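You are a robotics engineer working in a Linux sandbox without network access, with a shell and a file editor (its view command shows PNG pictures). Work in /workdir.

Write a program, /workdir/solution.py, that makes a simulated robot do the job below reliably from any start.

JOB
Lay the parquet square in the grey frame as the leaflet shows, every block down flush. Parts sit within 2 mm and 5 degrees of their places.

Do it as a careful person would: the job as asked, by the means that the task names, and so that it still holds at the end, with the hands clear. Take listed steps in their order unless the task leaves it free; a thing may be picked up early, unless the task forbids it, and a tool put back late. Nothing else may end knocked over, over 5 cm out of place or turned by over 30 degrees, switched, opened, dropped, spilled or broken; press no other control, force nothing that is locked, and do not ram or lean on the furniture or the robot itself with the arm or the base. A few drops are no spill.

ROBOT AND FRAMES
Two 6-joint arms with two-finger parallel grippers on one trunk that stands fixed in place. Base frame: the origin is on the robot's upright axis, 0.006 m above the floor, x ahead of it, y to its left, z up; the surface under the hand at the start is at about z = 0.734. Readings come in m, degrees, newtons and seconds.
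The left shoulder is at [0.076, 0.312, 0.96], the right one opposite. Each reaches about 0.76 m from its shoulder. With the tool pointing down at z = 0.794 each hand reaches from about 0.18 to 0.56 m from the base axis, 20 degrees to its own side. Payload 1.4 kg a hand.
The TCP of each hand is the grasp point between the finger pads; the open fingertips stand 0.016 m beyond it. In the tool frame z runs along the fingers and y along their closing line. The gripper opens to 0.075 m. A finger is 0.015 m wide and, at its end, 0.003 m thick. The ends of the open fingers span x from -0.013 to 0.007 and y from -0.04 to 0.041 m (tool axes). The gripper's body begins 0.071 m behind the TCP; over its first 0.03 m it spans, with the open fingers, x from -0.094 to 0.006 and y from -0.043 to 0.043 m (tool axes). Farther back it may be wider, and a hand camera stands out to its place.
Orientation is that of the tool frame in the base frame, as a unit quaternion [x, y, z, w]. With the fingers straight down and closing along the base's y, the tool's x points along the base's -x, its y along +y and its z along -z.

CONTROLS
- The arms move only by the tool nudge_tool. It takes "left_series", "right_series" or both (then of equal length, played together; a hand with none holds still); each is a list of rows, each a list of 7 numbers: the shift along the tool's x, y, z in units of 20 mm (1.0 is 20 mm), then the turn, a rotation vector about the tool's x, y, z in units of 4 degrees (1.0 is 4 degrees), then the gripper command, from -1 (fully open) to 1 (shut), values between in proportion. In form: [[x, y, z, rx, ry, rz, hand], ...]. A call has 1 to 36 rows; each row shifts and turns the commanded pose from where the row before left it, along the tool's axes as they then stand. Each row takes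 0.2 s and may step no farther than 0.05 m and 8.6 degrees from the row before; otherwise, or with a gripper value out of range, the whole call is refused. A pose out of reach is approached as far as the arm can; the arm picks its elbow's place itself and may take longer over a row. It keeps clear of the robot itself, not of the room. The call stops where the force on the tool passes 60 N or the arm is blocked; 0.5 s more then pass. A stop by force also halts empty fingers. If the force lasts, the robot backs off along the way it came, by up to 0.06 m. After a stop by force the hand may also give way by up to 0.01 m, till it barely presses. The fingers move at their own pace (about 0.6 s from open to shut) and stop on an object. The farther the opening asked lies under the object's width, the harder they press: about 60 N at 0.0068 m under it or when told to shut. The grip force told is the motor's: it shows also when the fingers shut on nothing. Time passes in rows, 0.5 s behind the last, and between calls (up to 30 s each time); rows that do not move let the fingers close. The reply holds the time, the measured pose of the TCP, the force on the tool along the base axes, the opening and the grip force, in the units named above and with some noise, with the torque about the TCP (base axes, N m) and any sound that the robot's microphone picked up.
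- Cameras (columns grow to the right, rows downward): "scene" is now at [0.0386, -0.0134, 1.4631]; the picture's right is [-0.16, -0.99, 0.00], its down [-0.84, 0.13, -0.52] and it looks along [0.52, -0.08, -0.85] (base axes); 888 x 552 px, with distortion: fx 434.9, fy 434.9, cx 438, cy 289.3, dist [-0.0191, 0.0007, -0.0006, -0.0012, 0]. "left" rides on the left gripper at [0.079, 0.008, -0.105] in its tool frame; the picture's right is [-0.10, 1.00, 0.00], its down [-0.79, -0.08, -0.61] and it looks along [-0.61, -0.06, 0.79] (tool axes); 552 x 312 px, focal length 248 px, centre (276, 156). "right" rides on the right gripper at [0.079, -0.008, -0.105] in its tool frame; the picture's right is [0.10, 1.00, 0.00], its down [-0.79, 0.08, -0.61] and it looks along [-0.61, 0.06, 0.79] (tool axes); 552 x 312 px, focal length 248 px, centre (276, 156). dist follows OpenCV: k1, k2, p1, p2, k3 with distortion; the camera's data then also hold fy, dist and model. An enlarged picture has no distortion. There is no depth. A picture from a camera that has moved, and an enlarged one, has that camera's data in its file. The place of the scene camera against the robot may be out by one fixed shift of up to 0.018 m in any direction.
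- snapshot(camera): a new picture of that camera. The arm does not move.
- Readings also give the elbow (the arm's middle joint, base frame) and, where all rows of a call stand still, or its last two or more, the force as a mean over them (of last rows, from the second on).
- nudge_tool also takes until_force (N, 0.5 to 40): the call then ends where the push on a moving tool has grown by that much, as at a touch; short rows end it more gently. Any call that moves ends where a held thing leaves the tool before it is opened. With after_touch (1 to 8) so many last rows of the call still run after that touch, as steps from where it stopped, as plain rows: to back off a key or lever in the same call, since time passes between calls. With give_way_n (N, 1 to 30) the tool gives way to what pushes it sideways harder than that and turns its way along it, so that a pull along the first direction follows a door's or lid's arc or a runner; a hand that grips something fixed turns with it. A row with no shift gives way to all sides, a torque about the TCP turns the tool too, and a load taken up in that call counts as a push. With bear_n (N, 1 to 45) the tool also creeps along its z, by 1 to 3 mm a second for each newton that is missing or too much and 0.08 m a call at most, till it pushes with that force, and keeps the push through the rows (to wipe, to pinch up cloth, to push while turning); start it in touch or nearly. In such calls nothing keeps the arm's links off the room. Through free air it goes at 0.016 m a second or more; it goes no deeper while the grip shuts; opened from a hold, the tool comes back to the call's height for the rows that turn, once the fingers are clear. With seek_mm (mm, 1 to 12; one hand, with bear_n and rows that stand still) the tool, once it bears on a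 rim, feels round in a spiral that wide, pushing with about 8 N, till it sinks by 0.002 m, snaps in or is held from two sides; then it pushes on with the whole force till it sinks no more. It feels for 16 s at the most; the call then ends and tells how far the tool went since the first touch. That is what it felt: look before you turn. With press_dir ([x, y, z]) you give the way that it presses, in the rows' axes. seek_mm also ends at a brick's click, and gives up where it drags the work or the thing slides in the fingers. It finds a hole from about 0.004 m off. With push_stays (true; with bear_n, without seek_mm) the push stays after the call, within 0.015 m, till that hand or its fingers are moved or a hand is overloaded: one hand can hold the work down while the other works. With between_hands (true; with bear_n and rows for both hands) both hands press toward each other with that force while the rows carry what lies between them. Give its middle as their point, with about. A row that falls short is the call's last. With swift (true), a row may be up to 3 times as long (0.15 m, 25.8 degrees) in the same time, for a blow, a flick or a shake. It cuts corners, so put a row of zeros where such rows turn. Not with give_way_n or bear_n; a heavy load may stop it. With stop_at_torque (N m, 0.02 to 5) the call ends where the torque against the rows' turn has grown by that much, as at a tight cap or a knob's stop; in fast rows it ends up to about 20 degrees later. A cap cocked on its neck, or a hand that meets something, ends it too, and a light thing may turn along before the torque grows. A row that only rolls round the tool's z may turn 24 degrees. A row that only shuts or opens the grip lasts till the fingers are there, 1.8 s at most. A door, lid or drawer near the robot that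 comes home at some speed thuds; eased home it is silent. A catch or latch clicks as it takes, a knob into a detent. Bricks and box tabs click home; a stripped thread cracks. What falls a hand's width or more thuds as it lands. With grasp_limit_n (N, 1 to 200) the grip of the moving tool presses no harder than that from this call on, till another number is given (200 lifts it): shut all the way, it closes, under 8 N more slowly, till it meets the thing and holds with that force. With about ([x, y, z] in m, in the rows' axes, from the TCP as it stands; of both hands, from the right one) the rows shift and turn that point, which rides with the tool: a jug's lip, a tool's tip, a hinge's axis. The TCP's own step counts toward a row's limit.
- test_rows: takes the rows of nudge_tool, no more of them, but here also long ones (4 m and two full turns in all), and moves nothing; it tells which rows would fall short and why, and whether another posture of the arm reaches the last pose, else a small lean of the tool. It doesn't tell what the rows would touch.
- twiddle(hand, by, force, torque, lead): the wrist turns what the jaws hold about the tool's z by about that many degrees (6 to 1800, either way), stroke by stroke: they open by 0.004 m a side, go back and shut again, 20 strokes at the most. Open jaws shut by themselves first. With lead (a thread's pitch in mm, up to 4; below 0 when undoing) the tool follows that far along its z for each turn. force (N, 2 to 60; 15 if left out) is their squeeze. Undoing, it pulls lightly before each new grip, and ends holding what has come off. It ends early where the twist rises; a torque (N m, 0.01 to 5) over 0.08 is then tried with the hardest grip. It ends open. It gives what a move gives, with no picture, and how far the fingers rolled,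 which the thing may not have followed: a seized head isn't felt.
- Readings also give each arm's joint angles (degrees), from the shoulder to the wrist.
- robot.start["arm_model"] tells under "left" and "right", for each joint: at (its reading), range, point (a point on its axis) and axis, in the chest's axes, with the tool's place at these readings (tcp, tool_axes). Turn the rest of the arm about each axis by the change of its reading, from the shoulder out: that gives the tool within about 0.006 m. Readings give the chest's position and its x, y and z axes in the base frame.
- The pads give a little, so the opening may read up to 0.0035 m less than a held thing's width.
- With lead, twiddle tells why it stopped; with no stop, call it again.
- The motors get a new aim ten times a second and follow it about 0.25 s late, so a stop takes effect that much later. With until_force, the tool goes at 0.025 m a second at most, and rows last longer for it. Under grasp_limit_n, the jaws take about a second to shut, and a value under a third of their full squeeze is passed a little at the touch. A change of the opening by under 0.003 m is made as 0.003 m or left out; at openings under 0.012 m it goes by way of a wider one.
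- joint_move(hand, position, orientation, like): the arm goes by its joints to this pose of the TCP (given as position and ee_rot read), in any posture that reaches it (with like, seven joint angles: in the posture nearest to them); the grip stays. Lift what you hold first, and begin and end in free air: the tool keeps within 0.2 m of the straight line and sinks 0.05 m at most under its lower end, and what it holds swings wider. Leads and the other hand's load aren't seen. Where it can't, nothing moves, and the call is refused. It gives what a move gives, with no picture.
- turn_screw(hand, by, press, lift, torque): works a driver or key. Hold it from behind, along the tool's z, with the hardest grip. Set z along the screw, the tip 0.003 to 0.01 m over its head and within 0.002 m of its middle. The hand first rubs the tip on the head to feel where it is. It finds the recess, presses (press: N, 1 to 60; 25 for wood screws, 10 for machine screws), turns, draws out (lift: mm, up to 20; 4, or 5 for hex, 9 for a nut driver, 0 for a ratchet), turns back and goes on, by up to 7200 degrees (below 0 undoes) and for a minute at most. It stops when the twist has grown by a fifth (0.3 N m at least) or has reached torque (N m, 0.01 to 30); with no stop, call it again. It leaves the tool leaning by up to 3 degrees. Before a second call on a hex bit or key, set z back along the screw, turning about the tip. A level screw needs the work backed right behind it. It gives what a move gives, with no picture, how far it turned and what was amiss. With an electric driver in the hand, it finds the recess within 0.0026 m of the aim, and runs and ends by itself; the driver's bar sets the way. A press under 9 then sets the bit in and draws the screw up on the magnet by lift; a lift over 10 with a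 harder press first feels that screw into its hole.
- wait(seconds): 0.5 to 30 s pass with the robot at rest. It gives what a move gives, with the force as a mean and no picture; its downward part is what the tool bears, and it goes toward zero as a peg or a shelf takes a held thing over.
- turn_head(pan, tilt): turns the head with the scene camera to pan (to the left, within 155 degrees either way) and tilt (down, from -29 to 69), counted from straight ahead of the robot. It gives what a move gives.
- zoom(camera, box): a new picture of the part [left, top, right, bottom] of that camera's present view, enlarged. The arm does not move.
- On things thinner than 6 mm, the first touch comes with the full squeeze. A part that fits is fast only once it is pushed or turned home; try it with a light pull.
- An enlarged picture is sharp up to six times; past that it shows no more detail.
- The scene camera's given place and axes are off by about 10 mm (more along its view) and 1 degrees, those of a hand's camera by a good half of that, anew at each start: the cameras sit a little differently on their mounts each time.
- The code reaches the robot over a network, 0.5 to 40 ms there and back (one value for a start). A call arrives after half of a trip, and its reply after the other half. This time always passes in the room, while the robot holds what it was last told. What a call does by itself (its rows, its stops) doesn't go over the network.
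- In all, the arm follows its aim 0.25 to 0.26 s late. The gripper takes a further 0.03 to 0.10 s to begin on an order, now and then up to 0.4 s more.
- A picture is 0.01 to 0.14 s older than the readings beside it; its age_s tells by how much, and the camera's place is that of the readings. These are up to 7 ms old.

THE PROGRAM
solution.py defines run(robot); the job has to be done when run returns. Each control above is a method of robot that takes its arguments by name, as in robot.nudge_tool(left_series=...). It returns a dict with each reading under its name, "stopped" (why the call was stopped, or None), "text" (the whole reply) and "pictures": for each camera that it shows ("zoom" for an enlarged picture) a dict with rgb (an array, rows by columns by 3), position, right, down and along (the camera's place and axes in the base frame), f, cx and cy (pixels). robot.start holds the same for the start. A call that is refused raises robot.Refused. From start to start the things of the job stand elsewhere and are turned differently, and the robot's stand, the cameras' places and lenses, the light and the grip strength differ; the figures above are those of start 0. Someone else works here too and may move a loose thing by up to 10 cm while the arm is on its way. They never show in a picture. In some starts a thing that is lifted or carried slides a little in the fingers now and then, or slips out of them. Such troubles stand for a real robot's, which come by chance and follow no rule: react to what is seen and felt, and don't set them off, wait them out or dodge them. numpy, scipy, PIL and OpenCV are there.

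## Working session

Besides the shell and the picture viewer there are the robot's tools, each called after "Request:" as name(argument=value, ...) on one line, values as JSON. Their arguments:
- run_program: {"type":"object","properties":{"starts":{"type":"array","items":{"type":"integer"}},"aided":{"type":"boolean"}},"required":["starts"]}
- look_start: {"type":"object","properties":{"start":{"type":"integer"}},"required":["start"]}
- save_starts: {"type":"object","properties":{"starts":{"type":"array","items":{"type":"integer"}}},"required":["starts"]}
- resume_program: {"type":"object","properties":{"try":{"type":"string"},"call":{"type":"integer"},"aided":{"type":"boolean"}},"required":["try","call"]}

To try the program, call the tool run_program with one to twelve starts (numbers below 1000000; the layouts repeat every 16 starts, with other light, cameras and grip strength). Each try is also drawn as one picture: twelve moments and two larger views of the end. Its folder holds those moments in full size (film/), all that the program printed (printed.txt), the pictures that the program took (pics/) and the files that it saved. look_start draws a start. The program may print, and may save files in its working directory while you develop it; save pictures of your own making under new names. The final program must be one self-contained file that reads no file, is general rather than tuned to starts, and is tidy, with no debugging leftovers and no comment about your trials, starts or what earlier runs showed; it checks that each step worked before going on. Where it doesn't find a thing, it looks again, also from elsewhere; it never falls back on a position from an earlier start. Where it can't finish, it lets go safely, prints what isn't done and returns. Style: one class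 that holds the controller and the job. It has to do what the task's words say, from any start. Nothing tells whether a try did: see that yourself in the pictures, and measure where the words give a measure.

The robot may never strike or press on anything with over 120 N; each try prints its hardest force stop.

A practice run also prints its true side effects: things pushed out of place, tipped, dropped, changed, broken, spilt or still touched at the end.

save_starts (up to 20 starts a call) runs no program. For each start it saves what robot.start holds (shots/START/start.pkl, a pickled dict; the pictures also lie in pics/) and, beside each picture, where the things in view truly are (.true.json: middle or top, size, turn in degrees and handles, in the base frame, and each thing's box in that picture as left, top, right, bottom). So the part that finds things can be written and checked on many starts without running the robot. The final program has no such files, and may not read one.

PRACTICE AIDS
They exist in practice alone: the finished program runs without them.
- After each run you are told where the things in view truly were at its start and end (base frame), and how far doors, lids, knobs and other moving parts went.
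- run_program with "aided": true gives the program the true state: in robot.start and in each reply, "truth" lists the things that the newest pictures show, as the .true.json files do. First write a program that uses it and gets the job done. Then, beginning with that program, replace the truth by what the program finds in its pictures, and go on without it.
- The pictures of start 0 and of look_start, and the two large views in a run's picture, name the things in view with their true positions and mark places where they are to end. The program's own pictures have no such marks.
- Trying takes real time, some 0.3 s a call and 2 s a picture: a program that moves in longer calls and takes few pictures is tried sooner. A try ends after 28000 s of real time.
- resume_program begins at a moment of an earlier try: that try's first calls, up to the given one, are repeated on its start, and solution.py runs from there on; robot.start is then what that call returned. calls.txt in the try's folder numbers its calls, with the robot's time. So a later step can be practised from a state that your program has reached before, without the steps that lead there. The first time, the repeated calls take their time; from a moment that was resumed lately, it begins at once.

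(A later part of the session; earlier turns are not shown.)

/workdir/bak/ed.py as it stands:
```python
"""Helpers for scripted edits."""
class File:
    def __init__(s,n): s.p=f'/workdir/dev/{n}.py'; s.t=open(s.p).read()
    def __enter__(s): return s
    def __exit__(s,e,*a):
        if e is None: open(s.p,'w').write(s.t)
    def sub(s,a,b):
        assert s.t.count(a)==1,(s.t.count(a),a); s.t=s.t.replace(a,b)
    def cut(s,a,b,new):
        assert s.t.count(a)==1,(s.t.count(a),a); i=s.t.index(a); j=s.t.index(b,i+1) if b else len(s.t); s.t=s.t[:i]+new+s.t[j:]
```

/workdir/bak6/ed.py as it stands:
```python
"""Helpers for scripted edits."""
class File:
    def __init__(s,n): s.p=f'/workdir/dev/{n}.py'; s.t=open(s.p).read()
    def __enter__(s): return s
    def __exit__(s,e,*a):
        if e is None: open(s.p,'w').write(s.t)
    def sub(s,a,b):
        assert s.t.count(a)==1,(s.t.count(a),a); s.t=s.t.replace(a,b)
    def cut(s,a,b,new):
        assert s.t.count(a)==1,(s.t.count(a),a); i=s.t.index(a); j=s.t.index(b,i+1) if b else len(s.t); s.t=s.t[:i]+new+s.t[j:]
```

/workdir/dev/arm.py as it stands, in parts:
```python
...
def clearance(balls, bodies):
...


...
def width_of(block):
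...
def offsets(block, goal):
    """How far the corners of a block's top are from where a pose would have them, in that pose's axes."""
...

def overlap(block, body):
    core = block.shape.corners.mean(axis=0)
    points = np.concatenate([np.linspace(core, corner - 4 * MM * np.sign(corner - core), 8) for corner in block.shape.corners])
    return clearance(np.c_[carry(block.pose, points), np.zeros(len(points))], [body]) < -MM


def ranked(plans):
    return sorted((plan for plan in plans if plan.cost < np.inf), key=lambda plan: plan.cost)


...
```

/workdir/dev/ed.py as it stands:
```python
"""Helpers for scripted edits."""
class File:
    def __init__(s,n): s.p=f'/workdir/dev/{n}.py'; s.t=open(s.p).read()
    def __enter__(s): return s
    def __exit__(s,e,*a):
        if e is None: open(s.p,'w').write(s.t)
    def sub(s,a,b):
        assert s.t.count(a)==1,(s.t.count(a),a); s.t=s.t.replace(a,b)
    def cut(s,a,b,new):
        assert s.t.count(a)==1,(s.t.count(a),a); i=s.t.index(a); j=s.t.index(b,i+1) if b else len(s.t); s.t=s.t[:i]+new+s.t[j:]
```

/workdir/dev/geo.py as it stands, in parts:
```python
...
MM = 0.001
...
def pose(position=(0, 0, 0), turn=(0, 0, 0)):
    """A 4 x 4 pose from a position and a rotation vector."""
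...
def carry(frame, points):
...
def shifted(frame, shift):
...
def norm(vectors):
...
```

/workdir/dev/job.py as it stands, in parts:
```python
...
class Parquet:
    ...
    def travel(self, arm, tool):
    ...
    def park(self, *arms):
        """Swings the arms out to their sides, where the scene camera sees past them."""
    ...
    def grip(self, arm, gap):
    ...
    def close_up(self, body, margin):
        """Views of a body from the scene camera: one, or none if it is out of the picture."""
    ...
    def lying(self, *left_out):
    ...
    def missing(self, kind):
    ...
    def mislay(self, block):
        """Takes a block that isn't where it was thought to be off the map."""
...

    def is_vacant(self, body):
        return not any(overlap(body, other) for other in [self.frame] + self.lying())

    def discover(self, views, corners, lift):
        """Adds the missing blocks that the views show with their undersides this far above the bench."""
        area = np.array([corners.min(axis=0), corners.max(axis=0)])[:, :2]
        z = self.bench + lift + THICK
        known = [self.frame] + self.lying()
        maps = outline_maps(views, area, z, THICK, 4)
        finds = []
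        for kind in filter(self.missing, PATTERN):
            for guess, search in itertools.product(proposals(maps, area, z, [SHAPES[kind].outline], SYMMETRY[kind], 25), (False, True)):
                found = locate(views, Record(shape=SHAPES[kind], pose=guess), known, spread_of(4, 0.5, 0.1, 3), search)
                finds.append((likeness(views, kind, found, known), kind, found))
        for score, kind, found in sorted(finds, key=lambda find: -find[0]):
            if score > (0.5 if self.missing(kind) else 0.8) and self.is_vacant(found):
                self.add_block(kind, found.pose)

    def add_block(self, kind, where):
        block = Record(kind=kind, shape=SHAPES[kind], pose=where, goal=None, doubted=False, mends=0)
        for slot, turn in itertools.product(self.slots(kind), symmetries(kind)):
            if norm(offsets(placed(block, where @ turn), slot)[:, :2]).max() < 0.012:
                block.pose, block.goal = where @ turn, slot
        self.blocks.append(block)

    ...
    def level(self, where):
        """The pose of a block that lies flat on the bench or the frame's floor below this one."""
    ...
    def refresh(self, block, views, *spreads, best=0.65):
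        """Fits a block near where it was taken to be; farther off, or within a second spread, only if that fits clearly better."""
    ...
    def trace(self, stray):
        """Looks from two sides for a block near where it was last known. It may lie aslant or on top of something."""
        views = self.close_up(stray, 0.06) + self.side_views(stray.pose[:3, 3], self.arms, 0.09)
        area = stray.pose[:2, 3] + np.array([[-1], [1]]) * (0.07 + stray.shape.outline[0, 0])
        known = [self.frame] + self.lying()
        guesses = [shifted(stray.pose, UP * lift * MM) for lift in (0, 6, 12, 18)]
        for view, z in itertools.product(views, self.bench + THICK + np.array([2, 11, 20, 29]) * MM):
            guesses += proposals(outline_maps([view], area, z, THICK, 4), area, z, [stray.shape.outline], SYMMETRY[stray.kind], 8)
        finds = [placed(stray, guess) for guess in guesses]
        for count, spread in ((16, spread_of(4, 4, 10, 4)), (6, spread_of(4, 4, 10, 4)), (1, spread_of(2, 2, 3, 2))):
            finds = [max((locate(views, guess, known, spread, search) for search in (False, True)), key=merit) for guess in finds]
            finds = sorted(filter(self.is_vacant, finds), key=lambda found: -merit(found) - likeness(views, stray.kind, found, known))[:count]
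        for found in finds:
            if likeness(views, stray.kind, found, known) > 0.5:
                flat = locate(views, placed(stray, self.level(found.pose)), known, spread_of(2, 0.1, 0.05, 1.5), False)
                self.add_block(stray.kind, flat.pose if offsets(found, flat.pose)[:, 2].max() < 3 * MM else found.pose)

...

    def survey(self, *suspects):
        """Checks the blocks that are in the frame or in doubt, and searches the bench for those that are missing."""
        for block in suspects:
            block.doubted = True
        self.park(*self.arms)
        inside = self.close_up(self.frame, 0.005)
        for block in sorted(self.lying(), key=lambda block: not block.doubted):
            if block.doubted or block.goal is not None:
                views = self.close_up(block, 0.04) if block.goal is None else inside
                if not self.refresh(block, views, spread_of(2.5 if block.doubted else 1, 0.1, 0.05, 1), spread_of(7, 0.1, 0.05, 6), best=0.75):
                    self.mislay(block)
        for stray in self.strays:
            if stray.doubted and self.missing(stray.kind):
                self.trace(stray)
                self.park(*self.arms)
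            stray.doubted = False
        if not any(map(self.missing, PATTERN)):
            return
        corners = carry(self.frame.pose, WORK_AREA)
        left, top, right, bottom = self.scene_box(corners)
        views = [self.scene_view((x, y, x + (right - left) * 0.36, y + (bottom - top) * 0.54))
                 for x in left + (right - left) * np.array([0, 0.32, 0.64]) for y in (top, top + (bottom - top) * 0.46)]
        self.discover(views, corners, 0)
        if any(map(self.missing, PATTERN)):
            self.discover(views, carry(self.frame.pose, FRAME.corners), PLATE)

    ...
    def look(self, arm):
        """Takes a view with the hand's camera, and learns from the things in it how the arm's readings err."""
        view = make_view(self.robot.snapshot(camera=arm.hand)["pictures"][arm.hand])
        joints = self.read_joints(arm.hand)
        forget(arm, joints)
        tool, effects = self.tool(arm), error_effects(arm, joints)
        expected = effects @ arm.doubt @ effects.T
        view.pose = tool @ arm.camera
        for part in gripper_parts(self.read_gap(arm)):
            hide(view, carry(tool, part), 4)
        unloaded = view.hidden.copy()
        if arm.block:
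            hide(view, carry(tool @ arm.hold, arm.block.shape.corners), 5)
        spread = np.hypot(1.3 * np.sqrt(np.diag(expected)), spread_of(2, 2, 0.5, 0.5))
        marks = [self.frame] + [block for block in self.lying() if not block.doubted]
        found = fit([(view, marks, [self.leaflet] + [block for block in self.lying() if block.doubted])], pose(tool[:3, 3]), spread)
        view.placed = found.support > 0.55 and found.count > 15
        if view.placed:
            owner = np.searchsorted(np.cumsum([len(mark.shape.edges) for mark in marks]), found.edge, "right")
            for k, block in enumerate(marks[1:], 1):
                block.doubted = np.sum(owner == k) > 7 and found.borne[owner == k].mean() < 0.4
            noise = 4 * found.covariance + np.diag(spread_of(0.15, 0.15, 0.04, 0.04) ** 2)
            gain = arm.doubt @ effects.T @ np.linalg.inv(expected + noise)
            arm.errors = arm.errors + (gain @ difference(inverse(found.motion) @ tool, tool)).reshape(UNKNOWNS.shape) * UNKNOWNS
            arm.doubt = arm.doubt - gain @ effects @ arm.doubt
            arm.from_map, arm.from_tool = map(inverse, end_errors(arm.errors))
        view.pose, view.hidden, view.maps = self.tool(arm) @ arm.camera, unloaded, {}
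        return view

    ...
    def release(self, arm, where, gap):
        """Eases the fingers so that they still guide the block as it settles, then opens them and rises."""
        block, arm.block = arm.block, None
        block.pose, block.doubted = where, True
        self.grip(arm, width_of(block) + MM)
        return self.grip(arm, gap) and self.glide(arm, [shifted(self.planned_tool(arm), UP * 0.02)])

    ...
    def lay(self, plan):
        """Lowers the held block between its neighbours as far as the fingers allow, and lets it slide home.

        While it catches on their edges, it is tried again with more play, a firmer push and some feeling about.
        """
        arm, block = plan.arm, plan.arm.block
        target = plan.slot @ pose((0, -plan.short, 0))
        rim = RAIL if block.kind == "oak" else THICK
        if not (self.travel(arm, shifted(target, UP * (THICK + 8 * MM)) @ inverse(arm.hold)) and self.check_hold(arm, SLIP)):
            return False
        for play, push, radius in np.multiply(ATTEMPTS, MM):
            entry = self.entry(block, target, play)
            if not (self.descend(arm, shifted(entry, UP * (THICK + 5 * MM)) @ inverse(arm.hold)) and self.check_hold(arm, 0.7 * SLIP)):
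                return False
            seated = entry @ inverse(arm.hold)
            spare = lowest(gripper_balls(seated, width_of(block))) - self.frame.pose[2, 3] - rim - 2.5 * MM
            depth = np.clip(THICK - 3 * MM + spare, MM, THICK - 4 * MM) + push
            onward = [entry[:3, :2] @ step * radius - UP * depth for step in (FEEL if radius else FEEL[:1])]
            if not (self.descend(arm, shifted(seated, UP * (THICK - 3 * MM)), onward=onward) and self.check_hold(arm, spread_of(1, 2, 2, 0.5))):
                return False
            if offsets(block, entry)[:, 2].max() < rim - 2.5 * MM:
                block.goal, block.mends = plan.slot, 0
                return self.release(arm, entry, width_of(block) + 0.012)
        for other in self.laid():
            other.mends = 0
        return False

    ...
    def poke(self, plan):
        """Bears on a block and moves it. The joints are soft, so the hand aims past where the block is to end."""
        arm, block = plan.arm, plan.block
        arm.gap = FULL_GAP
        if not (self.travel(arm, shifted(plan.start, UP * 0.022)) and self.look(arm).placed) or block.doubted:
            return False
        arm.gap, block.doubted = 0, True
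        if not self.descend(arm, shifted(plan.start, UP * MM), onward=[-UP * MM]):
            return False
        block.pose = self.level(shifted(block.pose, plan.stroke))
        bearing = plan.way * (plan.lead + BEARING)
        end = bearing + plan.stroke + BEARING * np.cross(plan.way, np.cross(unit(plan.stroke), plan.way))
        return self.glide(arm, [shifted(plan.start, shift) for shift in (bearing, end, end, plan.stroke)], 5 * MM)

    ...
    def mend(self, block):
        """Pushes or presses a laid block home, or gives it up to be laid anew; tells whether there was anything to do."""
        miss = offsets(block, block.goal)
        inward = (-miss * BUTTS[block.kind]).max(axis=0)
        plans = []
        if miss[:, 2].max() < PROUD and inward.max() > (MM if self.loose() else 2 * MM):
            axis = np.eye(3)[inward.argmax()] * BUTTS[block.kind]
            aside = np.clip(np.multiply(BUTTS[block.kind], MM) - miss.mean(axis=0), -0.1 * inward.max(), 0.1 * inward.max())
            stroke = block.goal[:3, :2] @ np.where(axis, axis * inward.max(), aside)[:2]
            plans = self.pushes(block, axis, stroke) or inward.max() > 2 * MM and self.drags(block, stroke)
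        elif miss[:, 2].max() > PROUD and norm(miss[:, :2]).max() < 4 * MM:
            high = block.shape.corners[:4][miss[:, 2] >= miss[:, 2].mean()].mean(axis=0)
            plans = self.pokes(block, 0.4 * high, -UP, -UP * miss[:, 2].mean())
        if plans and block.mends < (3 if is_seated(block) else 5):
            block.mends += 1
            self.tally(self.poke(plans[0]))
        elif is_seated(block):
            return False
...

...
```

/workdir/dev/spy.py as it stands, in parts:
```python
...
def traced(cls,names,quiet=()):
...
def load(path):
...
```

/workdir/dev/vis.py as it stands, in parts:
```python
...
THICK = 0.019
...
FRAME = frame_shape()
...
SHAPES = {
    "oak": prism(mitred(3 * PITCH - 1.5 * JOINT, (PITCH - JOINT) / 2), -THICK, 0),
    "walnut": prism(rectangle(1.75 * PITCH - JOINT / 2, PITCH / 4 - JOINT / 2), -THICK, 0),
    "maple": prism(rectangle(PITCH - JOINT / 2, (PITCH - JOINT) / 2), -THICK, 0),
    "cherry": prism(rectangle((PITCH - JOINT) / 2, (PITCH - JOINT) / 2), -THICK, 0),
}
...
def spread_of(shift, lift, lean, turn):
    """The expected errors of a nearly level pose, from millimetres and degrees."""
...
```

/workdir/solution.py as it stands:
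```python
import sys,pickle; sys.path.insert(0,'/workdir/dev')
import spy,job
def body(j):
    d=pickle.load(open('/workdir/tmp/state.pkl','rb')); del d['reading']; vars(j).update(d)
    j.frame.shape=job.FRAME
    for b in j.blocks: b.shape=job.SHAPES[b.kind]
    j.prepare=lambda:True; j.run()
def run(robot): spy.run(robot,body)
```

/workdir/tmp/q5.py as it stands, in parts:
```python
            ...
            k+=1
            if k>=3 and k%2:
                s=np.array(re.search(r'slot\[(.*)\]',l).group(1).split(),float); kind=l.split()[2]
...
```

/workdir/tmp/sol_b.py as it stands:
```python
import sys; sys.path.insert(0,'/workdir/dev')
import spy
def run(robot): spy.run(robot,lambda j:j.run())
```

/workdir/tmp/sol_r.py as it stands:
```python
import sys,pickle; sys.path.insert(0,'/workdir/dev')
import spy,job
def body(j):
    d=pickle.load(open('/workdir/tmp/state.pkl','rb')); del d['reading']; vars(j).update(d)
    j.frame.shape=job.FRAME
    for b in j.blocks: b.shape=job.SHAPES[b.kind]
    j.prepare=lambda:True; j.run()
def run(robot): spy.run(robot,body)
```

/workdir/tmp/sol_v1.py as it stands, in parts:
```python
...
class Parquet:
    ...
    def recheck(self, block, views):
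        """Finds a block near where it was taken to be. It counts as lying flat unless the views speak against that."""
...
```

```bash
cd /workdir && sed -i "s/            if k>=3 and k%2:/            if k>=3 and k%2 and 'slot[' in l:/" tmp/q5.py && python3 tmp/q5.py; python3 dev/brief.py runs/026_* | cut -c1-420
```

```text
('cherry', False) 4 [16.7   16.925 18.65  20.325 20.37 ] 16.7/-1.0/1 17.0/6.0/1 20.3/9.3/2 20.4/6.5/1
('cherry', True) 16 [ 9.3   11.05  12.05  12.575 13.25 ] 10.2/-0.2/1 10.6/-0.9/1 11.2/-0.5/1 11.4/-0.4/1 11.5/-0.2/1 12.0/-0.8/1 12.1/1.9/1 12.1/2.9/3 12.2/-1.0/1 12.5/0.4/1 12.8/1.5/1 13.2/1.2/1 13.3/0.4/1 13.8/0.2/1
('maple', False) 9 [16.9  17.4  17.4  17.7  18.32] 16.9/4.1/1 17.3/4.1/1 17.4/3.2/1 17.4/5.3/1 17.4/5.6/2 17.5/-0.8/1 17.7/2.5/1 18.1/1.1/1 19.2/7.2/1
('maple', True) 65 [ 5.6 10.9 12.1 13.1 13.8] 13.5/0.0/1 13.5/0.2/1 13.6/-0.2/1 13.6/0.8/1 13.6/1.3/2 13.8/0.5/1 13.8/0.7/1 13.8/2.1/2 13.9/1.8/1 14.3/0.9/1 14.4/-0.1/1 15.2/1.7/1 15.6/1.4/1 15.8/1.8/1
('oak', False) 33 [ 7.    7.9   8.9  22.4  24.16] 7.0/5.2/1 7.1/4.5/1 7.2/1.3/1 7.2/1.3/1 7.3/6.0/2 7.4/6.6/2 7.8/6.0/2 7.9/5.4/1 7.9/5.6/2 8.0/4.4/1 8.3/1.8/1 8.4/4.3/1 8.5/4.5/1 8.5/5.0/1 8.5/6.9/3 8.7/4.3/1 8.9/4.4/1 19.4/12.9/1 19.6/12.1/2 19.9/16.3/4 21.7/9.7/1 21.7/13.0/1 22.3/10.8/1 22.4/12.4/2 22.4/13.9/3 23.0/12.4/1 23.2/12.0/2 23.9/11.2/3 24.0/12.8/2 24.2/11.2/1 24.2/13.7/2 24.2/16.1/3 24.3/14.5/3
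('oak', True) 68 [-0.2   1.9   3.15  4.1   5.03] 4.2/2.1/3 4.4/3.2/2 4.6/0.1/1 4.7/0.3/1 4.7/0.6/1 4.7/1.8/2 5.0/0.7/1 5.1/2.1/1 5.2/1.2/1 5.3/1.4/1 5.8/0.6/2 5.9/6.6/3 6.6/3.7/1 6.6/4.9/1
('walnut', False) 24 [16.7  17.6  18.65 19.2  19.44] 16.7/0.1/1 17.1/7.0/1 17.2/8.9/2 17.5/3.3/1 17.5/4.5/1 17.6/3.6/1 17.6/6.9/2 17.8/2.3/1 18.2/5.1/1 18.5/7.7/2 18.5/8.7/3 18.6/5.5/1 18.7/3.6/1 18.9/3.8/1 19.0/4.9/1 19.1/5.3/1 19.1/5.8/1 19.2/7.7/2 19.2/10.0/4 19.3/5.7/1 19.3/8.2/3 19.5/8.0/2 19.7/11.1/5 19.8/7.2/3
('walnut', True) 73 [ 8.7 11.  12.2 13.6 14.6] 14.1/0.4/1 14.2/0.7/1 14.2/1.7/1 14.3/0.9/1 14.4/0.3/1 14.6/0.1/1 14.6/0.8/1 15.6/1.7/1 15.7/1.3/1 16.1/1.0/1 16.2/3.1/1 16.4/3.4/1 16.5/0.1/1 16.5/12.9/4
== runs/026_start19 => NO:walnut0.53/0.94/0.94 w0.98/0.98/0.98[0.4 1. 0. 0.] o0.92/0.92/0.92[0.3 0.8 0. 0.] NO:oak0.62/0.62/0.62 trace oak<0.3 -95.6 19.1 y180.0 t0.0> add_block oak <0.3 -95.7 19.1 y180.0 t0.0> trace walnut<9.7 -67.1 19.0 y180.0 t0.0> add_block walnut <10.8 -67.9 29.5 y-0.2 t12.4>
13 poke r walnut@11,-68 c1 [-0. -0. -0.01] TOP  => NO:walnut0.62/0.90/0.90 w0.96/0.96/0.98[0.9 1. 0. 0.1] o0.92/0.92/0.92[0.3 0.8 0. 0.] NO:oak0.62/0.62/0.62 trace oak<0.3 -95.7 19.1 y180.0 t0.0> add_block oak <0.3 -95.7 19.1 y180.0 t0.0> trace walnut<10.8 -67.9 19.0 y179.8 t0.0> add_block walnut <11.1 -68.3 29.5 y179.5 t12.4>
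32 poke r walnut@11,-68 c1 [-0. -0. -0.01] TOP  => NO:walnut0.75/0.75/0.76 o0.92/0.92/0.92[0.2 0.8 0. 0.] NO:oak0.70/0.70/0.70 trace oak<0.3 -95.7 19.1 y180.0 t0.0> add_block oak <-3.7 -92.6 24.2 y179.7 t18.6> trace walnut<11.1 -68.3 19.0 y179.5 t0.0> add_block walnut <11.0 -66.3 29.8 y-0.7 t9.9> => w[4.3 0.9 0. 0.1] o[0.1 0.3 0. -0.] o0.90/0.93/0.93[-0.2 0.8 0. 0.] w[1. 0.6 -0. -0.1] w[0.7 0.8 -0. 0.] o[0.3 0.5 0. -
63 sweep  
63 poke r walnut@67,5 c1 [0. 0. 0.] TOP  => w[-0.2 0.8 -0. 0.] w0.94/0.98[0.6 -1.4 10.4 -0.7]
71 poke r walnut@9,-65 c1 [-0. -0. -0.01] TOP  => NO:walnut0.63/0.91/0.91 o0.92/0.92/0.92[0.2 0.8 0. 0.] NO:oak0.75/0.75/0.75 trace oak<0.2 -95.6 19.1 y180.0 t0.0> add_block oak <-1.9 -95.0 24.7 y178.6 t14.8> trace walnut<8.9 -65.1 19.0 y179.2 t0.0> add_block walnut <10.4 -65.3 28.3 y179.0 t8.7> => w0.96/1.00[-0.6 0.8 -0. 0.] o[0.1 0.3 0. -0.] o0.91/0.93/0.93[-0.2 0.8 -0. 0.] w[1. 0.6 -0. -0.1] w[0.7 0.8 -0. 0.] o[0.
102 sweep  
102 poke r walnut@10,-65 c1 [-0. -0. -0.01] TOP  => w0.65/0.96/0.96[-2.4 1. 0. -2.8]
109 poke r walnut@12,-68 c2 [-0. -0. 0.] 
112 ->   => w0.92/0.92/0.92[-2.4 1. 0. -2.8]
115 poke r walnut@12,-68 c2 [-0. -0. 0.]  => w0.96/0.96/0.96[-3.7 2.9 0. -2.5] o0.86/0.86/0.86[-0.6 0.6 0.1 -0.]
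123 relay  
123 ->   => w[-0.8 0.8 -0. -0.] o[0.2 0.3 0. -0.] o0.93/0.93/0.93[0. 0.8 -0. 0.] w[0.6 0.6 -0. -0.1] w[0.7 0.8 -0. 0.] o[0.3 0.5 0. -0.] NO:oak0.67/0.67/0.67 trace oak<0.6 -95.6 19.1 y180.0 t0.0> add_block oak <0.8 -95.7 19.1 y180.0 t0.0> trace walnut<13.2 -69.4 19.0 y177.5 t0.0> add_block walnut <11.7 -67.1 28.4 y-0.3 t8.7>
141 sweep  
141 poke r walnut@12,-67 c2 [-0. -0. -0.01] TOP  => w0.70/0.96/0.96[-4. 3. 0. -2.4] o0.90/0.90/0.90[-0.7 0.6 0.1 -0.]
148 relay  
148 ->   => w[-0.8 0.8 -0. 0.] o[0.2 0.3 0. -0.] o0.93/0.93/0.93[0. 0.8 -0. 0.] w[0.6 0.6 -0. -0.1] w[0.7 0.8 -0. 0.] o[0.3 0.5 0. -0.] NO:oak0.67/0.68/0.67 trace oak<0.7 -95.6 19.1 y180.0 t0.0> add_block oak <0.8 -95.7 19.1 y180.0 t0.0> trace walnut<13.5 -69.5 19.0 y177.6 t0.0> add_block walnut <12.0 -67.2 28.3 y-0.3 t8.7>
166 sweep  
166 poke r walnut@12,-67 c2 [-0. -0. -0.01] TOP  => w0.90/0.92/0.89[-4.5 1.9 0. -3.] o0.92/0.92/0.92[-0.7 0.6 0.1 -0.]
173 poke r walnut@14,-68 c2 [-0. -0. 0.]  => w0.90/0.88/0.88[-4. 3.1 0. -2.3] o0.88/0.88/0.88[-0.7 0.6 0.1 -0.]
181 relay  
181 ->   => w[-1.1 0.9 -0. 0.1] o[0.2 0.3 0. -0.] o0.93/0.93/0.93[0. 0.8 -0. 0.] w[0.6 0.6 -0. -0.1] w[0.7 0.8 -0. 0.] o[0.3 0.5 0. -0.] NO:oak0.68/0.68/0.68 trace oak<0.7 -95.6 19.1 y180.0 t0.0> add_block oak <-1.8 -96.1 25.6 y178.3 t14.9> trace walnut<13.5 -69.6 19.0 y177.7 t0.0> add_block walnut <18.9 -67.5 29.0 y-180.0 t9.1>
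199 sweep   => w[-1.1 0.9 -0. 0.1] o[0.1 0.3 0. -0.] o0.91/0.93/0.88[-0.4 0.8 -0. 0.] w[1. 0.6 -0. -0.1] w[0.7 0.8 -0. 0.] o[0.3 0.5 0. -0.] w[-9.4 1. 10. 0.] trace oak<-1.8 -96.1 25.6 y178.3 t14.9> add_block oak <0.8 -95.7 19.1 y180.0 t0.0>
211 sweep  
211 pick r walnut@19,-68 c1 [-32,180,12,0] 
216 lay r c2 (-0.4 1. 27.) (0.2 1.6 22.7) (0.1 0.4 11.) | => w0.94/0.94/0.94[-0. 0.6 -0. 0.1]
230 pick r maple@-134,253 c1 [-23,180,0,0] 
235 lay r c1 (-1. -0.2 25.5) (0.1 -0.6 24.8) (-0.7 -0.2 11.7) | => m[-1.2 -0.6 0. -1.7]
250 poke r maple@-18,-37 c3 [-0. 0. 0.]  => m[0.6 -1.1 -0. -1.2]
258 poke r maple@-20,-37 c2 [-0. -0. 0.]  => m[-1.3 1.3 0. -0.]
266 poke r maple@-18,-39 c2 [-0. 0. 0.]  => m0.86/1.00[0.9 -0.9 -0. -0.1]
274 pick r maple@-144,172 c0 [20,0,12,0] 
279 lay r c2 (-2.2 -0.9 26.6) (1.3 0.8 23.9) (0.1 0.8 12.3) | => m[1. -2.1 0. -0.9]
294 poke r maple@20,36 c2 [0. 0. 0.]  => m[0.5 1.2 -0. -0.1]
302 pick l maple@-141,382 c3 [-14,180,33,0] 
307 lay l c3 (1. 3.5 27.3) (0.2 0.6 26.) (1.2 -0.1 14.4) | => m[0.5 -1.7 0. -0.] m[-1.9 -0. 0. -0.2] m[1.3 0.8 0. -0.2] w0.57/1.00[-0.1 -1.3 -0. -0.1]
323 poke r maple@-36,20 c2 [-0. 0. 0.]  => m[1. 0.9 -0. -0.] w[-0.2 -0.3 -0. -0.1]
331 relay  | => 
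348 pick r maple@-194,200 c0 [-1,180,0,0] 
353 lay r c0 (-1.9 0.7 26.1) (0.4 0.5 23.1) (0. 0.7 11.7) | => m[0.7 1.4 -0. 0.] m[-1.1 0.1 0. 0.2] w1.00/1.00[-0.7 0.6 -0. -0.2]
368 relay  | => w1.00/1.00/0.97[-0.6 0.3 -0. -0.3]
385 pick r cherry@-128,204 c0 [1,0,0,0] 
390 lay r c0 (0.5 1.2 24.4) (0.4 -0.1 23.9) (-0.9 -0.8 12.7) | => c[0.8 0.5 0. 0.2] w1.00/1.00/1.00[-0.6 0.3 -0. -0.3]
404 check_flush  m0.5 m0.6 m0.3 w0.5 m0.3 o0.1 c0.1 o-0.1 w-0.3 w0.8 o0.1 w1.0 o0.4
real 830 s, robot 650 s 
final c(0.9 0.5) m(-0.8 0.7) m(1.0 0.9) m(1.3 1.0) m(0.7 1.6) o(0.3 0.3) o(0.1 1.2) o(0.3 0.5) o(-0.8 0.7) w(-0.6 0.2) w(-0.5 -0.6) w(0.8 0.1) w(-0.6 0.1) 
```

```bash
cd /workdir && mkdir -p bak7 && cp dev/{geo,vis,find,arm,job}.py bak7/ && grep -n "hulls\|^def \|^[A-Z_]* =" dev/vis.py | head -70; sed -n 1,20p dev/arm.py; cat > tmp/q6.py <<'E'
import sys,glob,pickle; sys.path.insert(0,'dev')
from job import *
def intrusion(block,bodies):
    ends=np.concatenate([np.c_[block.shape.outline,np.full(4,-share*THICK)] for share in (0.25,0.75)])
    points=np.concatenate([np.linspace(*pair,9) for pair in itertools.combinations(ends,2)])
    return -clearance(np.c_[carry(block.pose,points),np.zeros(len(points))],bodies)
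for p in sorted(glob.glob('runs/02[136]_start*/fits.pkl')):
    F=pickle.load(open(p,'rb')); seen={}
    for f in F:
        if f.what!='look': continue
        B=[Record(**vars(b),shape=SHAPES[b.kind]) for b in f.blocks if not b.held and not b.doubted]
        fr=Record(shape=FRAME,pose=f.frame)
        for b in B:
            if b.goal is None: continue
            v=intrusion(b,[fr]+[o for o in B if o is not b])/MM
            seen.setdefault((round(v,1),b.kind),f.n)
    print(p[5:-9],' '.join('%.1f%s@%d'%(k[0],k[1][0],n) for k,n in sorted(seen.items())[::-1][:7]))
E
python3 tmp/q6.py
```

```text
4:PITCH = 0.038
5:JOINT = 0.0003
6:THICK = 0.019
7:FRAME_OUTER = 0.1384
8:FRAME_INNER = 0.1143
9:RAIL = 0.0091
10:PLATE = 0.0118
11:PLATE_HALF = 0.1396
12:CHAMFER = 0.001
13:RAIL_CHAMFER = 0.001
16:def rectangle(half_x, half_y):
20:def mitred(half_x, half_y):
24:def outward(outline):
29:def prism(outline, low, high, chamfer=CHAMFER):
38:                  hulls=[np.r_[walls, [(0, 0, 1, high - 1.6 * abs(chamfer)), (0, 0, -1, -foot[0, 2])]]])
41:def frame_shape():
50:                  bevels=np.r_[np.zeros((8, 3)), inner.bevels[:8]], hulls=plate.hulls + [part.hulls[0] for part in rails])
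53:def board(outline, depth):
56:    return Record(outline=outline, corners=shape.corners, edges=shape.edges[:4], bevels=shape.bevels[:4], hulls=shape.hulls)
59:FRAME = frame_shape()
60:LEAFLET = board(rectangle(0.151, 0.21) + (0.151, 0), 0.004)
61:LEAFLET_LEAN = pose(turn=(0, -62 * DEG, 0))
62:SHOULDERS = Record(shape=board(rectangle(0.155, 0.4), 0.06), pose=pose((0, 0, 0.902)))
63:SHAPES = {
71:def box(xs, ys, zs):
76:FINGER_LINES = [np.array([(7, 22.36, -47), (7, 16.97, -34), (7, 9.66, -16.5), (7, 7.45, -11), (7, 4.9, 3.5), (7, 2.97, 14.5)]) * MM,
78:FINGER_EDGES = np.concatenate([np.stack([line[:-1], line[1:]], axis=1) for line in FINGER_LINES])
79:FINGER_PARTS = [np.r_[box((-4, 7), (0, 3), (16,)), box((-30, 7), (0, 8), (-12,))],
81:PALM = box((-94, 7), (-50, 50), (-100, -57))
82:LEFT_CAMERA = [box((74, 102), (-8, 24), (-128, -100)), box((-15, 80), (0, 14), (-125, -113))]
85:def both_fingers(points, gap):
89:def finger_bodies(gap):
90:    return [Record(shape=Record(edges=edges, bevels=0 * edges[:, 0], hulls=[]), pose=np.eye(4))
94:def gripper_parts(gap):
98:def make_view(picture):
108:def project(view, points):
113:def lookup(image, pixels):
120:def resample(image, pixels):
126:def hide(view, points, margin):
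133:def in_sight(view, points, bodies):
139:        for hull in body.shape.hulls:
148:def moved(bodies, motion):
152:def apparent_edges(view, body):
161:def in_joint(points, edge, edges):
170:def edge_bits(view, bodies, others, pivot):
201:def edge_profiles(view, bits, offsets):
213:def edge_maps(view, blur):
230:def rough_fit(views, bit_sets, spread):
255:def fit(sights, pivot, spread, search=True):
294:def merit(found):
300:def spread_of(shift, lift, lean, turn):
305:def locate(views, body, others, spread, search=True):
from find import *

# What is unknown about an arm, with its expected size: for each joint an offset, a scale error, a sag under load, an error
# that holds only near the present posture, and backlash; then the misplacement of the arm's base and of its tool.
UNKNOWNS = np.array([np.full(6, 2.5 * DEG), np.full(6, 0.01), np.array([0, 0.2, 0.3, 1, 1, 0]) * DEG,
                     np.array([0.1, 0.1, 0.12, 0.15, 0.15, 0.15]) * DEG, np.array([0.2, 0.05, 0.05, 0.15, 0.15, 0.2]) * DEG,
                     spread_of(15, 20, 0.3, 1.2), spread_of(2, 2, 1, 1)])
LOCAL, BACKLASH = 3, 4
MID_JOINTS = np.array([0, 30, 90, 50, 0, 0]) * DEG
GRIP_DEPTH = 9 * MM
PROUD = 2.5 * MM
MID_BENCH = pose((0.4, 0, 0.75))
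SLACK = np.array([0.4, 0.85, 0.45, 0.45, 0.5, 0.4]) * DEG


def joint_errors(errors, joints):
    wrist = 1.5 * np.sin(joints[1:4].sum())
    elbow = 4.8 * np.sin(joints[1:3].sum() - 0.24) + wrist
    loads = np.array([0, 7.8 * np.sin(joints[1]) + elbow - 8, elbow - 4, wrist, 0.45 * np.sin(joints[4]), 0])
    return errors[0] + errors[1] * (joints - MID_JOINTS) + errors[2] * loads + errors[LOCAL]
021_start10 0.4o@362 0.3w@434 0.3o@76 0.2w@434 0.2o@112 0.1w@328 0.1o@141
021_start13 1.4w@386 1.3m@364 1.2w@364 1.2o@386 1.1w@364 0.9w@386 0.9o@364
021_start14 2.0m@434 1.8w@434 1.8m@403 1.7m@354 1.6w@382 1.6m@382 1.5w@354
021_start4 0.6o@182 0.4o@129 0.3o@73 0.2o@190 0.1o@129 0.0w@268 0.0o@149
021_start5 1.7w@355 1.4w@335 1.4o@363 1.3w@412 1.3o@355 1.1o@335 1.0w@371
021_start7 2.0o@472 1.9o@439 1.8o@232 1.6o@375 1.5w@472 1.5m@482 1.4w@439
023_start16 1.9w@492 1.9m@492 1.1w@463 1.1m@463 1.0w@436 0.9o@492 0.9m@395
023_start17 2.0w@469 1.7w@380 1.7o@469 1.6w@400 1.6o@380 1.5w@424 1.5o@408
023_start18 1.4m@398 1.3w@398 1.2m@376 1.1w@376 0.8w@338 0.8o@338 0.7m@302
023_start19 0.4o@152 0.3o@124 0.2o@205 0.1w@205 0.1o@205 0.0w@152 0.0o@105
023_start20 4.7w@741 3.5o@654 3.1o@654 2.5o@666 2.3w@654 1.8m@694 1.7w@694
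023_start22 0.9w@200 0.9o@360 0.8w@248 0.8o@344 0.7w@227 0.7o@227 0.7m@284
023_start24 1.5w@436 1.5m@436 1.4w@376 1.3w@356 1.2w@311 1.1w@376 1.1o@356
023_start25 2.5w@378 2.4w@357 2.4o@357 2.3w@337 2.3o@337 2.1w@321 2.1o@321
023_start26 1.5w@403 1.3w@330 1.2w@321 1.2o@330 1.1w@285 1.1o@321 1.0o@285
023_start27 1.4w@401 1.4o@401 1.3o@447 1.3m@479 1.2w@479 1.2m@430 1.1w@305
023_start28 1.3m@341 1.2w@341 1.2m@361 1.1w@361 1.0w@290 1.0m@369 0.9w@328
023_start31 1.2m@411 1.1w@411 1.1m@433 0.9w@433 0.9m@391 0.8w@391 0.8o@433
026_start19 3.7w@176 3.4o@176 3.0o@176 2.4w@118 2.2o@118 2.1o@49 1.9o@49
```

```bash
cd /workdir/dev && python3 - <<'E'
from ed import File
with File('arm') as f:
    f.cut('def overlap(block, body):','def ranked','''def intrusion(block, bodies):
    """How deep a block would reach into these bodies."""
    ends = np.concatenate([np.c_[block.shape.outline, np.full(4, -share * THICK)] for share in (0.25, 0.75)])
    points = np.concatenate([np.linspace(*pair, 9) for pair in itertools.combinations(ends, 2)])
    return -clearance(np.c_[carry(block.pose, points), np.zeros(len(points))], bodies)


def rim_of(block):
    """How high the walls of a block's slot stand."""
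    return RAIL if block.kind == "oak" else THICK


''')
with File('job') as f:
    f.cut('    def is_vacant(self, body):','    def discover','''    def unsettle(self, block, where):
        """Notes where a block that was handled should now lie. It is the first to be checked."""
        self.blocks.sort(key=lambda other: other is not block)
        block.pose, block.doubted = where, True

    def landmarks(self, *left_out):
        return [self.frame] + [block for block in self.lying(*left_out) if not block.doubted]

    def is_vacant(self, body):
        return intrusion(body, self.landmarks(body)) < 3.3 * MM

''')
    f.sub('''        marks = [self.frame] + [block for block in self.lying() if not block.doubted]
''','''        marks = self.landmarks()
''')
    f.sub('''    def add_block(self, kind, where):
        block = Record(kind=kind, shape=SHAPES[kind], pose=where, goal=None, doubted=False, mends=0)''','''    def add_block(self, kind, where, mends=0):
        block = Record(kind=kind, shape=SHAPES[kind], pose=where, goal=None, doubted=False, mends=mends)''')
    f.sub('''.max() < 3 * MM else found.pose)''','''.max() < 3 * MM else found.pose, stray.mends)''')
    f.cut('''    def survey(self, *suspects):''','''        if not any(map(self.missing, PATTERN)):
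            return
''','''    def recheck(self, block, inside):
        views = self.close_up(block, 0.04) if block.goal is None else inside
        return self.refresh(block, views, spread_of(2.5 if block.doubted else 1, 0.1, 0.05, 1), spread_of(7, 0.1, 0.05, 6), best=0.75)

    def trace_strays(self):
        for stray in self.strays:
            if stray.doubted and self.missing(stray.kind):
                self.trace(stray)
                self.park(*self.arms)
            stray.doubted = False

    def survey(self, *suspects):
        """Checks the blocks that are in the frame or in doubt, and searches the bench for those that are missing.

        One that lies aslant may hide others, so they are checked again after each has been traced.
        """
        for block in suspects:
            block.doubted = True
        self.park(*self.arms)
        inside = self.close_up(self.frame, 0.005)
        checks = [(block, block.doubted) for block in self.lying() if block.doubted or block.goal is not None]
        for block, _ in checks:
            self.recheck(block, inside)
        self.trace_strays()
        for block, suspect in checks:
            if block.doubted and not self.recheck(block, inside) or suspect and not self.is_vacant(block):
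                self.mislay(block)
                self.trace_strays()
''')
    f.sub('''        block.pose, block.doubted = where, True
        self.grip(arm, width_of(block) + MM)''','''        self.unsettle(block, where)
        self.grip(arm, width_of(block) + MM)''')
    f.sub('''        rim = RAIL if block.kind == "oak" else THICK
''','')
    f.sub('''self.frame.pose[2, 3] - rim - 2.5 * MM''','''self.frame.pose[2, 3] - rim_of(block) - 2.5 * MM''')
    f.sub('''            if offsets(block, entry)[:, 2].max() < rim - 2.5 * MM:''','''            if offsets(block, entry)[:, 2].max() < min(rim_of(block) - 2.5 * MM, max(THICK - 4.2 * MM, MM - spare)):''')
    f.sub('''        if not (self.travel(arm, shifted(plan.start, UP * 0.022)) and self.look(arm).placed) or block.doubted:
            return False
        arm.gap, block.doubted = 0, True
''','''        if not (self.travel(arm, shifted(plan.start, UP * 0.022)) and self.look(arm).placed):
            return False
        if block.doubted:
            self.mislay(block)
            return False
        arm.gap, block.doubted = 0, True
''')
    f.sub('''        block.pose = self.level(shifted(block.pose, plan.stroke))
''','''        self.unsettle(block, self.level(shifted(block.pose, plan.stroke)))
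''')
    f.sub('''        elif miss[:, 2].max() > PROUD and norm(miss[:, :2]).max() < 4 * MM:''','''        elif PROUD < miss[:, 2].max() < rim_of(block) - 2.5 * MM and norm(miss[:, :2]).max() < 4 * MM:''')
E
grep -n "overlap(" *.py; cd ..; cat tmp/state.py
```

```text
"""python3 tmp/state.py RUN CALL CODEDIR: replays a log and pickles the job's state"""
import sys,pickle; sys.path.insert(0,sys.argv[3])
import spy,job
r=spy.Replay(sys.argv[1]); r.all=r.all[:int(sys.argv[2])]; j=job.Parquet(r)
try: j.run()
except EOFError as e: print(e)
d=dict(vars(j)); del d['robot']; pickle.dump(d,open('/workdir/tmp/state.pkl','wb'))
```

```bash
cd /workdir && sed -i 's/    j.prepare=lambda:True; j.run()/    j.blocks.sort(key=lambda b:not(b.doubted and b.kind=="walnut")); j.prepare=lambda:True; j.run()/' tmp/sol_r.py && cp tmp/sol_r.py solution.py && python3 -c "
import sys; sys.path.insert(0,'dev'); import job"
```

```text
(no output)
```

Request:
resume_program(try="023_start19", call=264)

```text
start 19: the program ran to its end; ended at 1290 s after 284 calls; force stops 0; side effects: none; picture: runs/027_start19/film.png
truly, at the start (base frame, m): oak border middle [0.366, -0.355, 0.758], turned 169.0 degrees; oak border middle [0.407, -0.446, 0.758], turned -3.0 degrees; oak border middle [0.42, -0.512, 0.758], turned -8.0 degrees; oak border middle [0.312, -0.564, 0.758], turned -9.0 degrees; walnut strip middle [0.48, 0.103, 0.758], turned 156.0 degrees; walnut strip middle [0.644, 0.218, 0.758], turned 136.0 degrees; walnut strip middle [0.495, 0.176, 0.758], turned -2.0 degrees; walnut strip middle [0.416, 0.277, 0.758], turned 0.0 degrees; maple block middle [0.314, 0.008, 0.758], turned -164.0 degrees; maple block middle [0.334, 0.088, 0.758], turned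 -15.0 degrees; maple block middle [0.338, 0.364, 0.758], turned 4.0 degrees; maple block middle [0.344, 0.216, 0.758], turned -14.0 degrees; cherry square middle [0.604, 0.01, 0.758], turned 115.0 degrees; blue tray middle [0.491, 0.539, 0.761], turned -101.0 degrees; stripped gear middle [0.371, 0.624, 0.752], turned -67.0 degrees
truly, at the end (base frame, m): oak border middle [0.448, -0.085, 0.77], turned 173.0 degrees; oak border middle [0.531, -0.192, 0.77], turned 83.0 degrees; oak border middle [0.424, -0.275, 0.77], turned -7.0 degrees; oak border middle [0.341, -0.168, 0.77], turned -97.0 degrees; walnut strip middle [0.504, -0.178, 0.77], turned 83.0 degrees; walnut strip middle [0.438, -0.248, 0.77], turned -7.0 degrees; walnut strip middle [0.368, -0.182, 0.77], turned -97.0 degrees; walnut strip middle [0.435, -0.112, 0.77], turned -7.0 degrees; maple block middle [0.411, -0.216, 0.77], turned 173.0 degrees; maple block middle [0.46, -0.144, 0.77], turned 173.0 degrees; maple block middle [0.472, -0.205, 0.77], turned 83.0 degrees; maple block middle [0.4, -0.155, 0.77], turned -97.0 degrees; cherry square middle [0.435, -0.182, 0.77], turned -97.0 degrees; stripped gear middle [0.371, 0.624, 0.752], turned -67.0 degrees
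The parquet square is laid.
```

```bash
cd /workdir && python3 dev/brief.py runs/027_* | cut -c1-420
```

```text
== runs/027_start19 => NO:walnut0.53/0.94/0.94 NO:walnut0.53/0.94/0.94 trace walnut<9.7 -67.1 19.0 y180.0 t0.0> add_block walnut <10.8 -67.9 29.6 y179.8 t12.3> 0
7 pick r walnut@11,-68 c0 [-35,180,0,0] 
12 lay r c1 (-0.9 -0.9 27.5) (-0.5 1.2 23.9) (-0.4 0.6 16.8) (-0.3 0.7 23.3) (0.4 0. 16.9) (0.6 -0.1 22.9) (-1.4 0.5 16.1) (-1. 0.9 24.5) (-0.2 -0.2 16.7) (0.7 0.4 23.4) (-1. -0.1 15.7)
47 ->  
47 put_away  | => 
58 poke r walnut@67,6 c7 [0. 0. 0.]  => 
66 pick r walnut@4,-224 c0 [-1,180,0,0] 
71 lay r c0 (-0.2 0.2 26.3) (-0.4 -0.4 23.8) (-0.6 0.3 11.1) | => 
86 poke r walnut@10,-65 c2 [-0. -0. 0.]  => 
94 pick r maple@-134,254 c0 [1,0,0,0] 
99 lay r c0 (-0.5 1.2 27.) (0.3 -0.1 23.7) (-0.7 0. 12.) | => 
115 poke r maple@19,36 c2 [0. 0. 0.]  => 
123 pick l maple@-140,382 c3 [-14,180,33,0] 
128 lay l c3 (-0.4 0.7 28.2) (2.1 2.7 19.) (0.1 0.4 14.8) (1.6 -0.3 18.6) (-1.5 -0.5 16.4) (-1.5 0.6 28.) (-0.9 -1. 8.) | => 
156 poke r maple@-36,19 c2 [-0. 0. 0.]  => 
164 pick r maple@-144,172 c0 [-23,180,0,0] 
169 lay r c0 (-0.2 -0.3 26.9) (0.8 0. 23.7) (-0.2 1. 13.4) | => 
183 poke r maple@-18,-36 c2 [-0. -0. 0.]  => 
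191 poke r maple@-18,-39 c2 [-0. 0. 0.]  => 
199 relay  | => 
215 pick r maple@-137,189 c0 [-1,180,0,0] 
220 lay r c0 (-0.9 -0.2 26.3) (0.1 0.2 23.6) (0.3 1. 12.6) | => 
236 relay  | => 
252 pick r cherry@-93,194 c0 [1,0,0,0] 
257 lay r c0 (0.8 0.3 27.3) (-1.6 1. 23.3) (-0.6 -0.7 11.6) | => 
272 check_flush  c0.4 m0.2 m0.8 m0.7 m0.4 w1.3 w0.4 o0.1 o-0.1 w-0.3 o0.4 w0.7 o0.1
real 469 s, robot 434 s 
final c(0.1 -1.5) m(1.1 1.2) m(0.7 1.3) m(1.1 0.9) m(1.0 1.0) o(0.2 0.3) o(0.1 1.2) o(-0.4 0.7) o(0.4 0.5) w(-0.6 0.2) w(-0.5 0.2) w(-0.5 -0.7) w(0.4 0.1) 
```

```bash
cd /workdir && cp tmp/sol_b.py solution.py && df -h . | tail -1 && du -sh runs
```

```text
/dev/vda        252G  9.3G   72G  12% /
7.1G	runs
```

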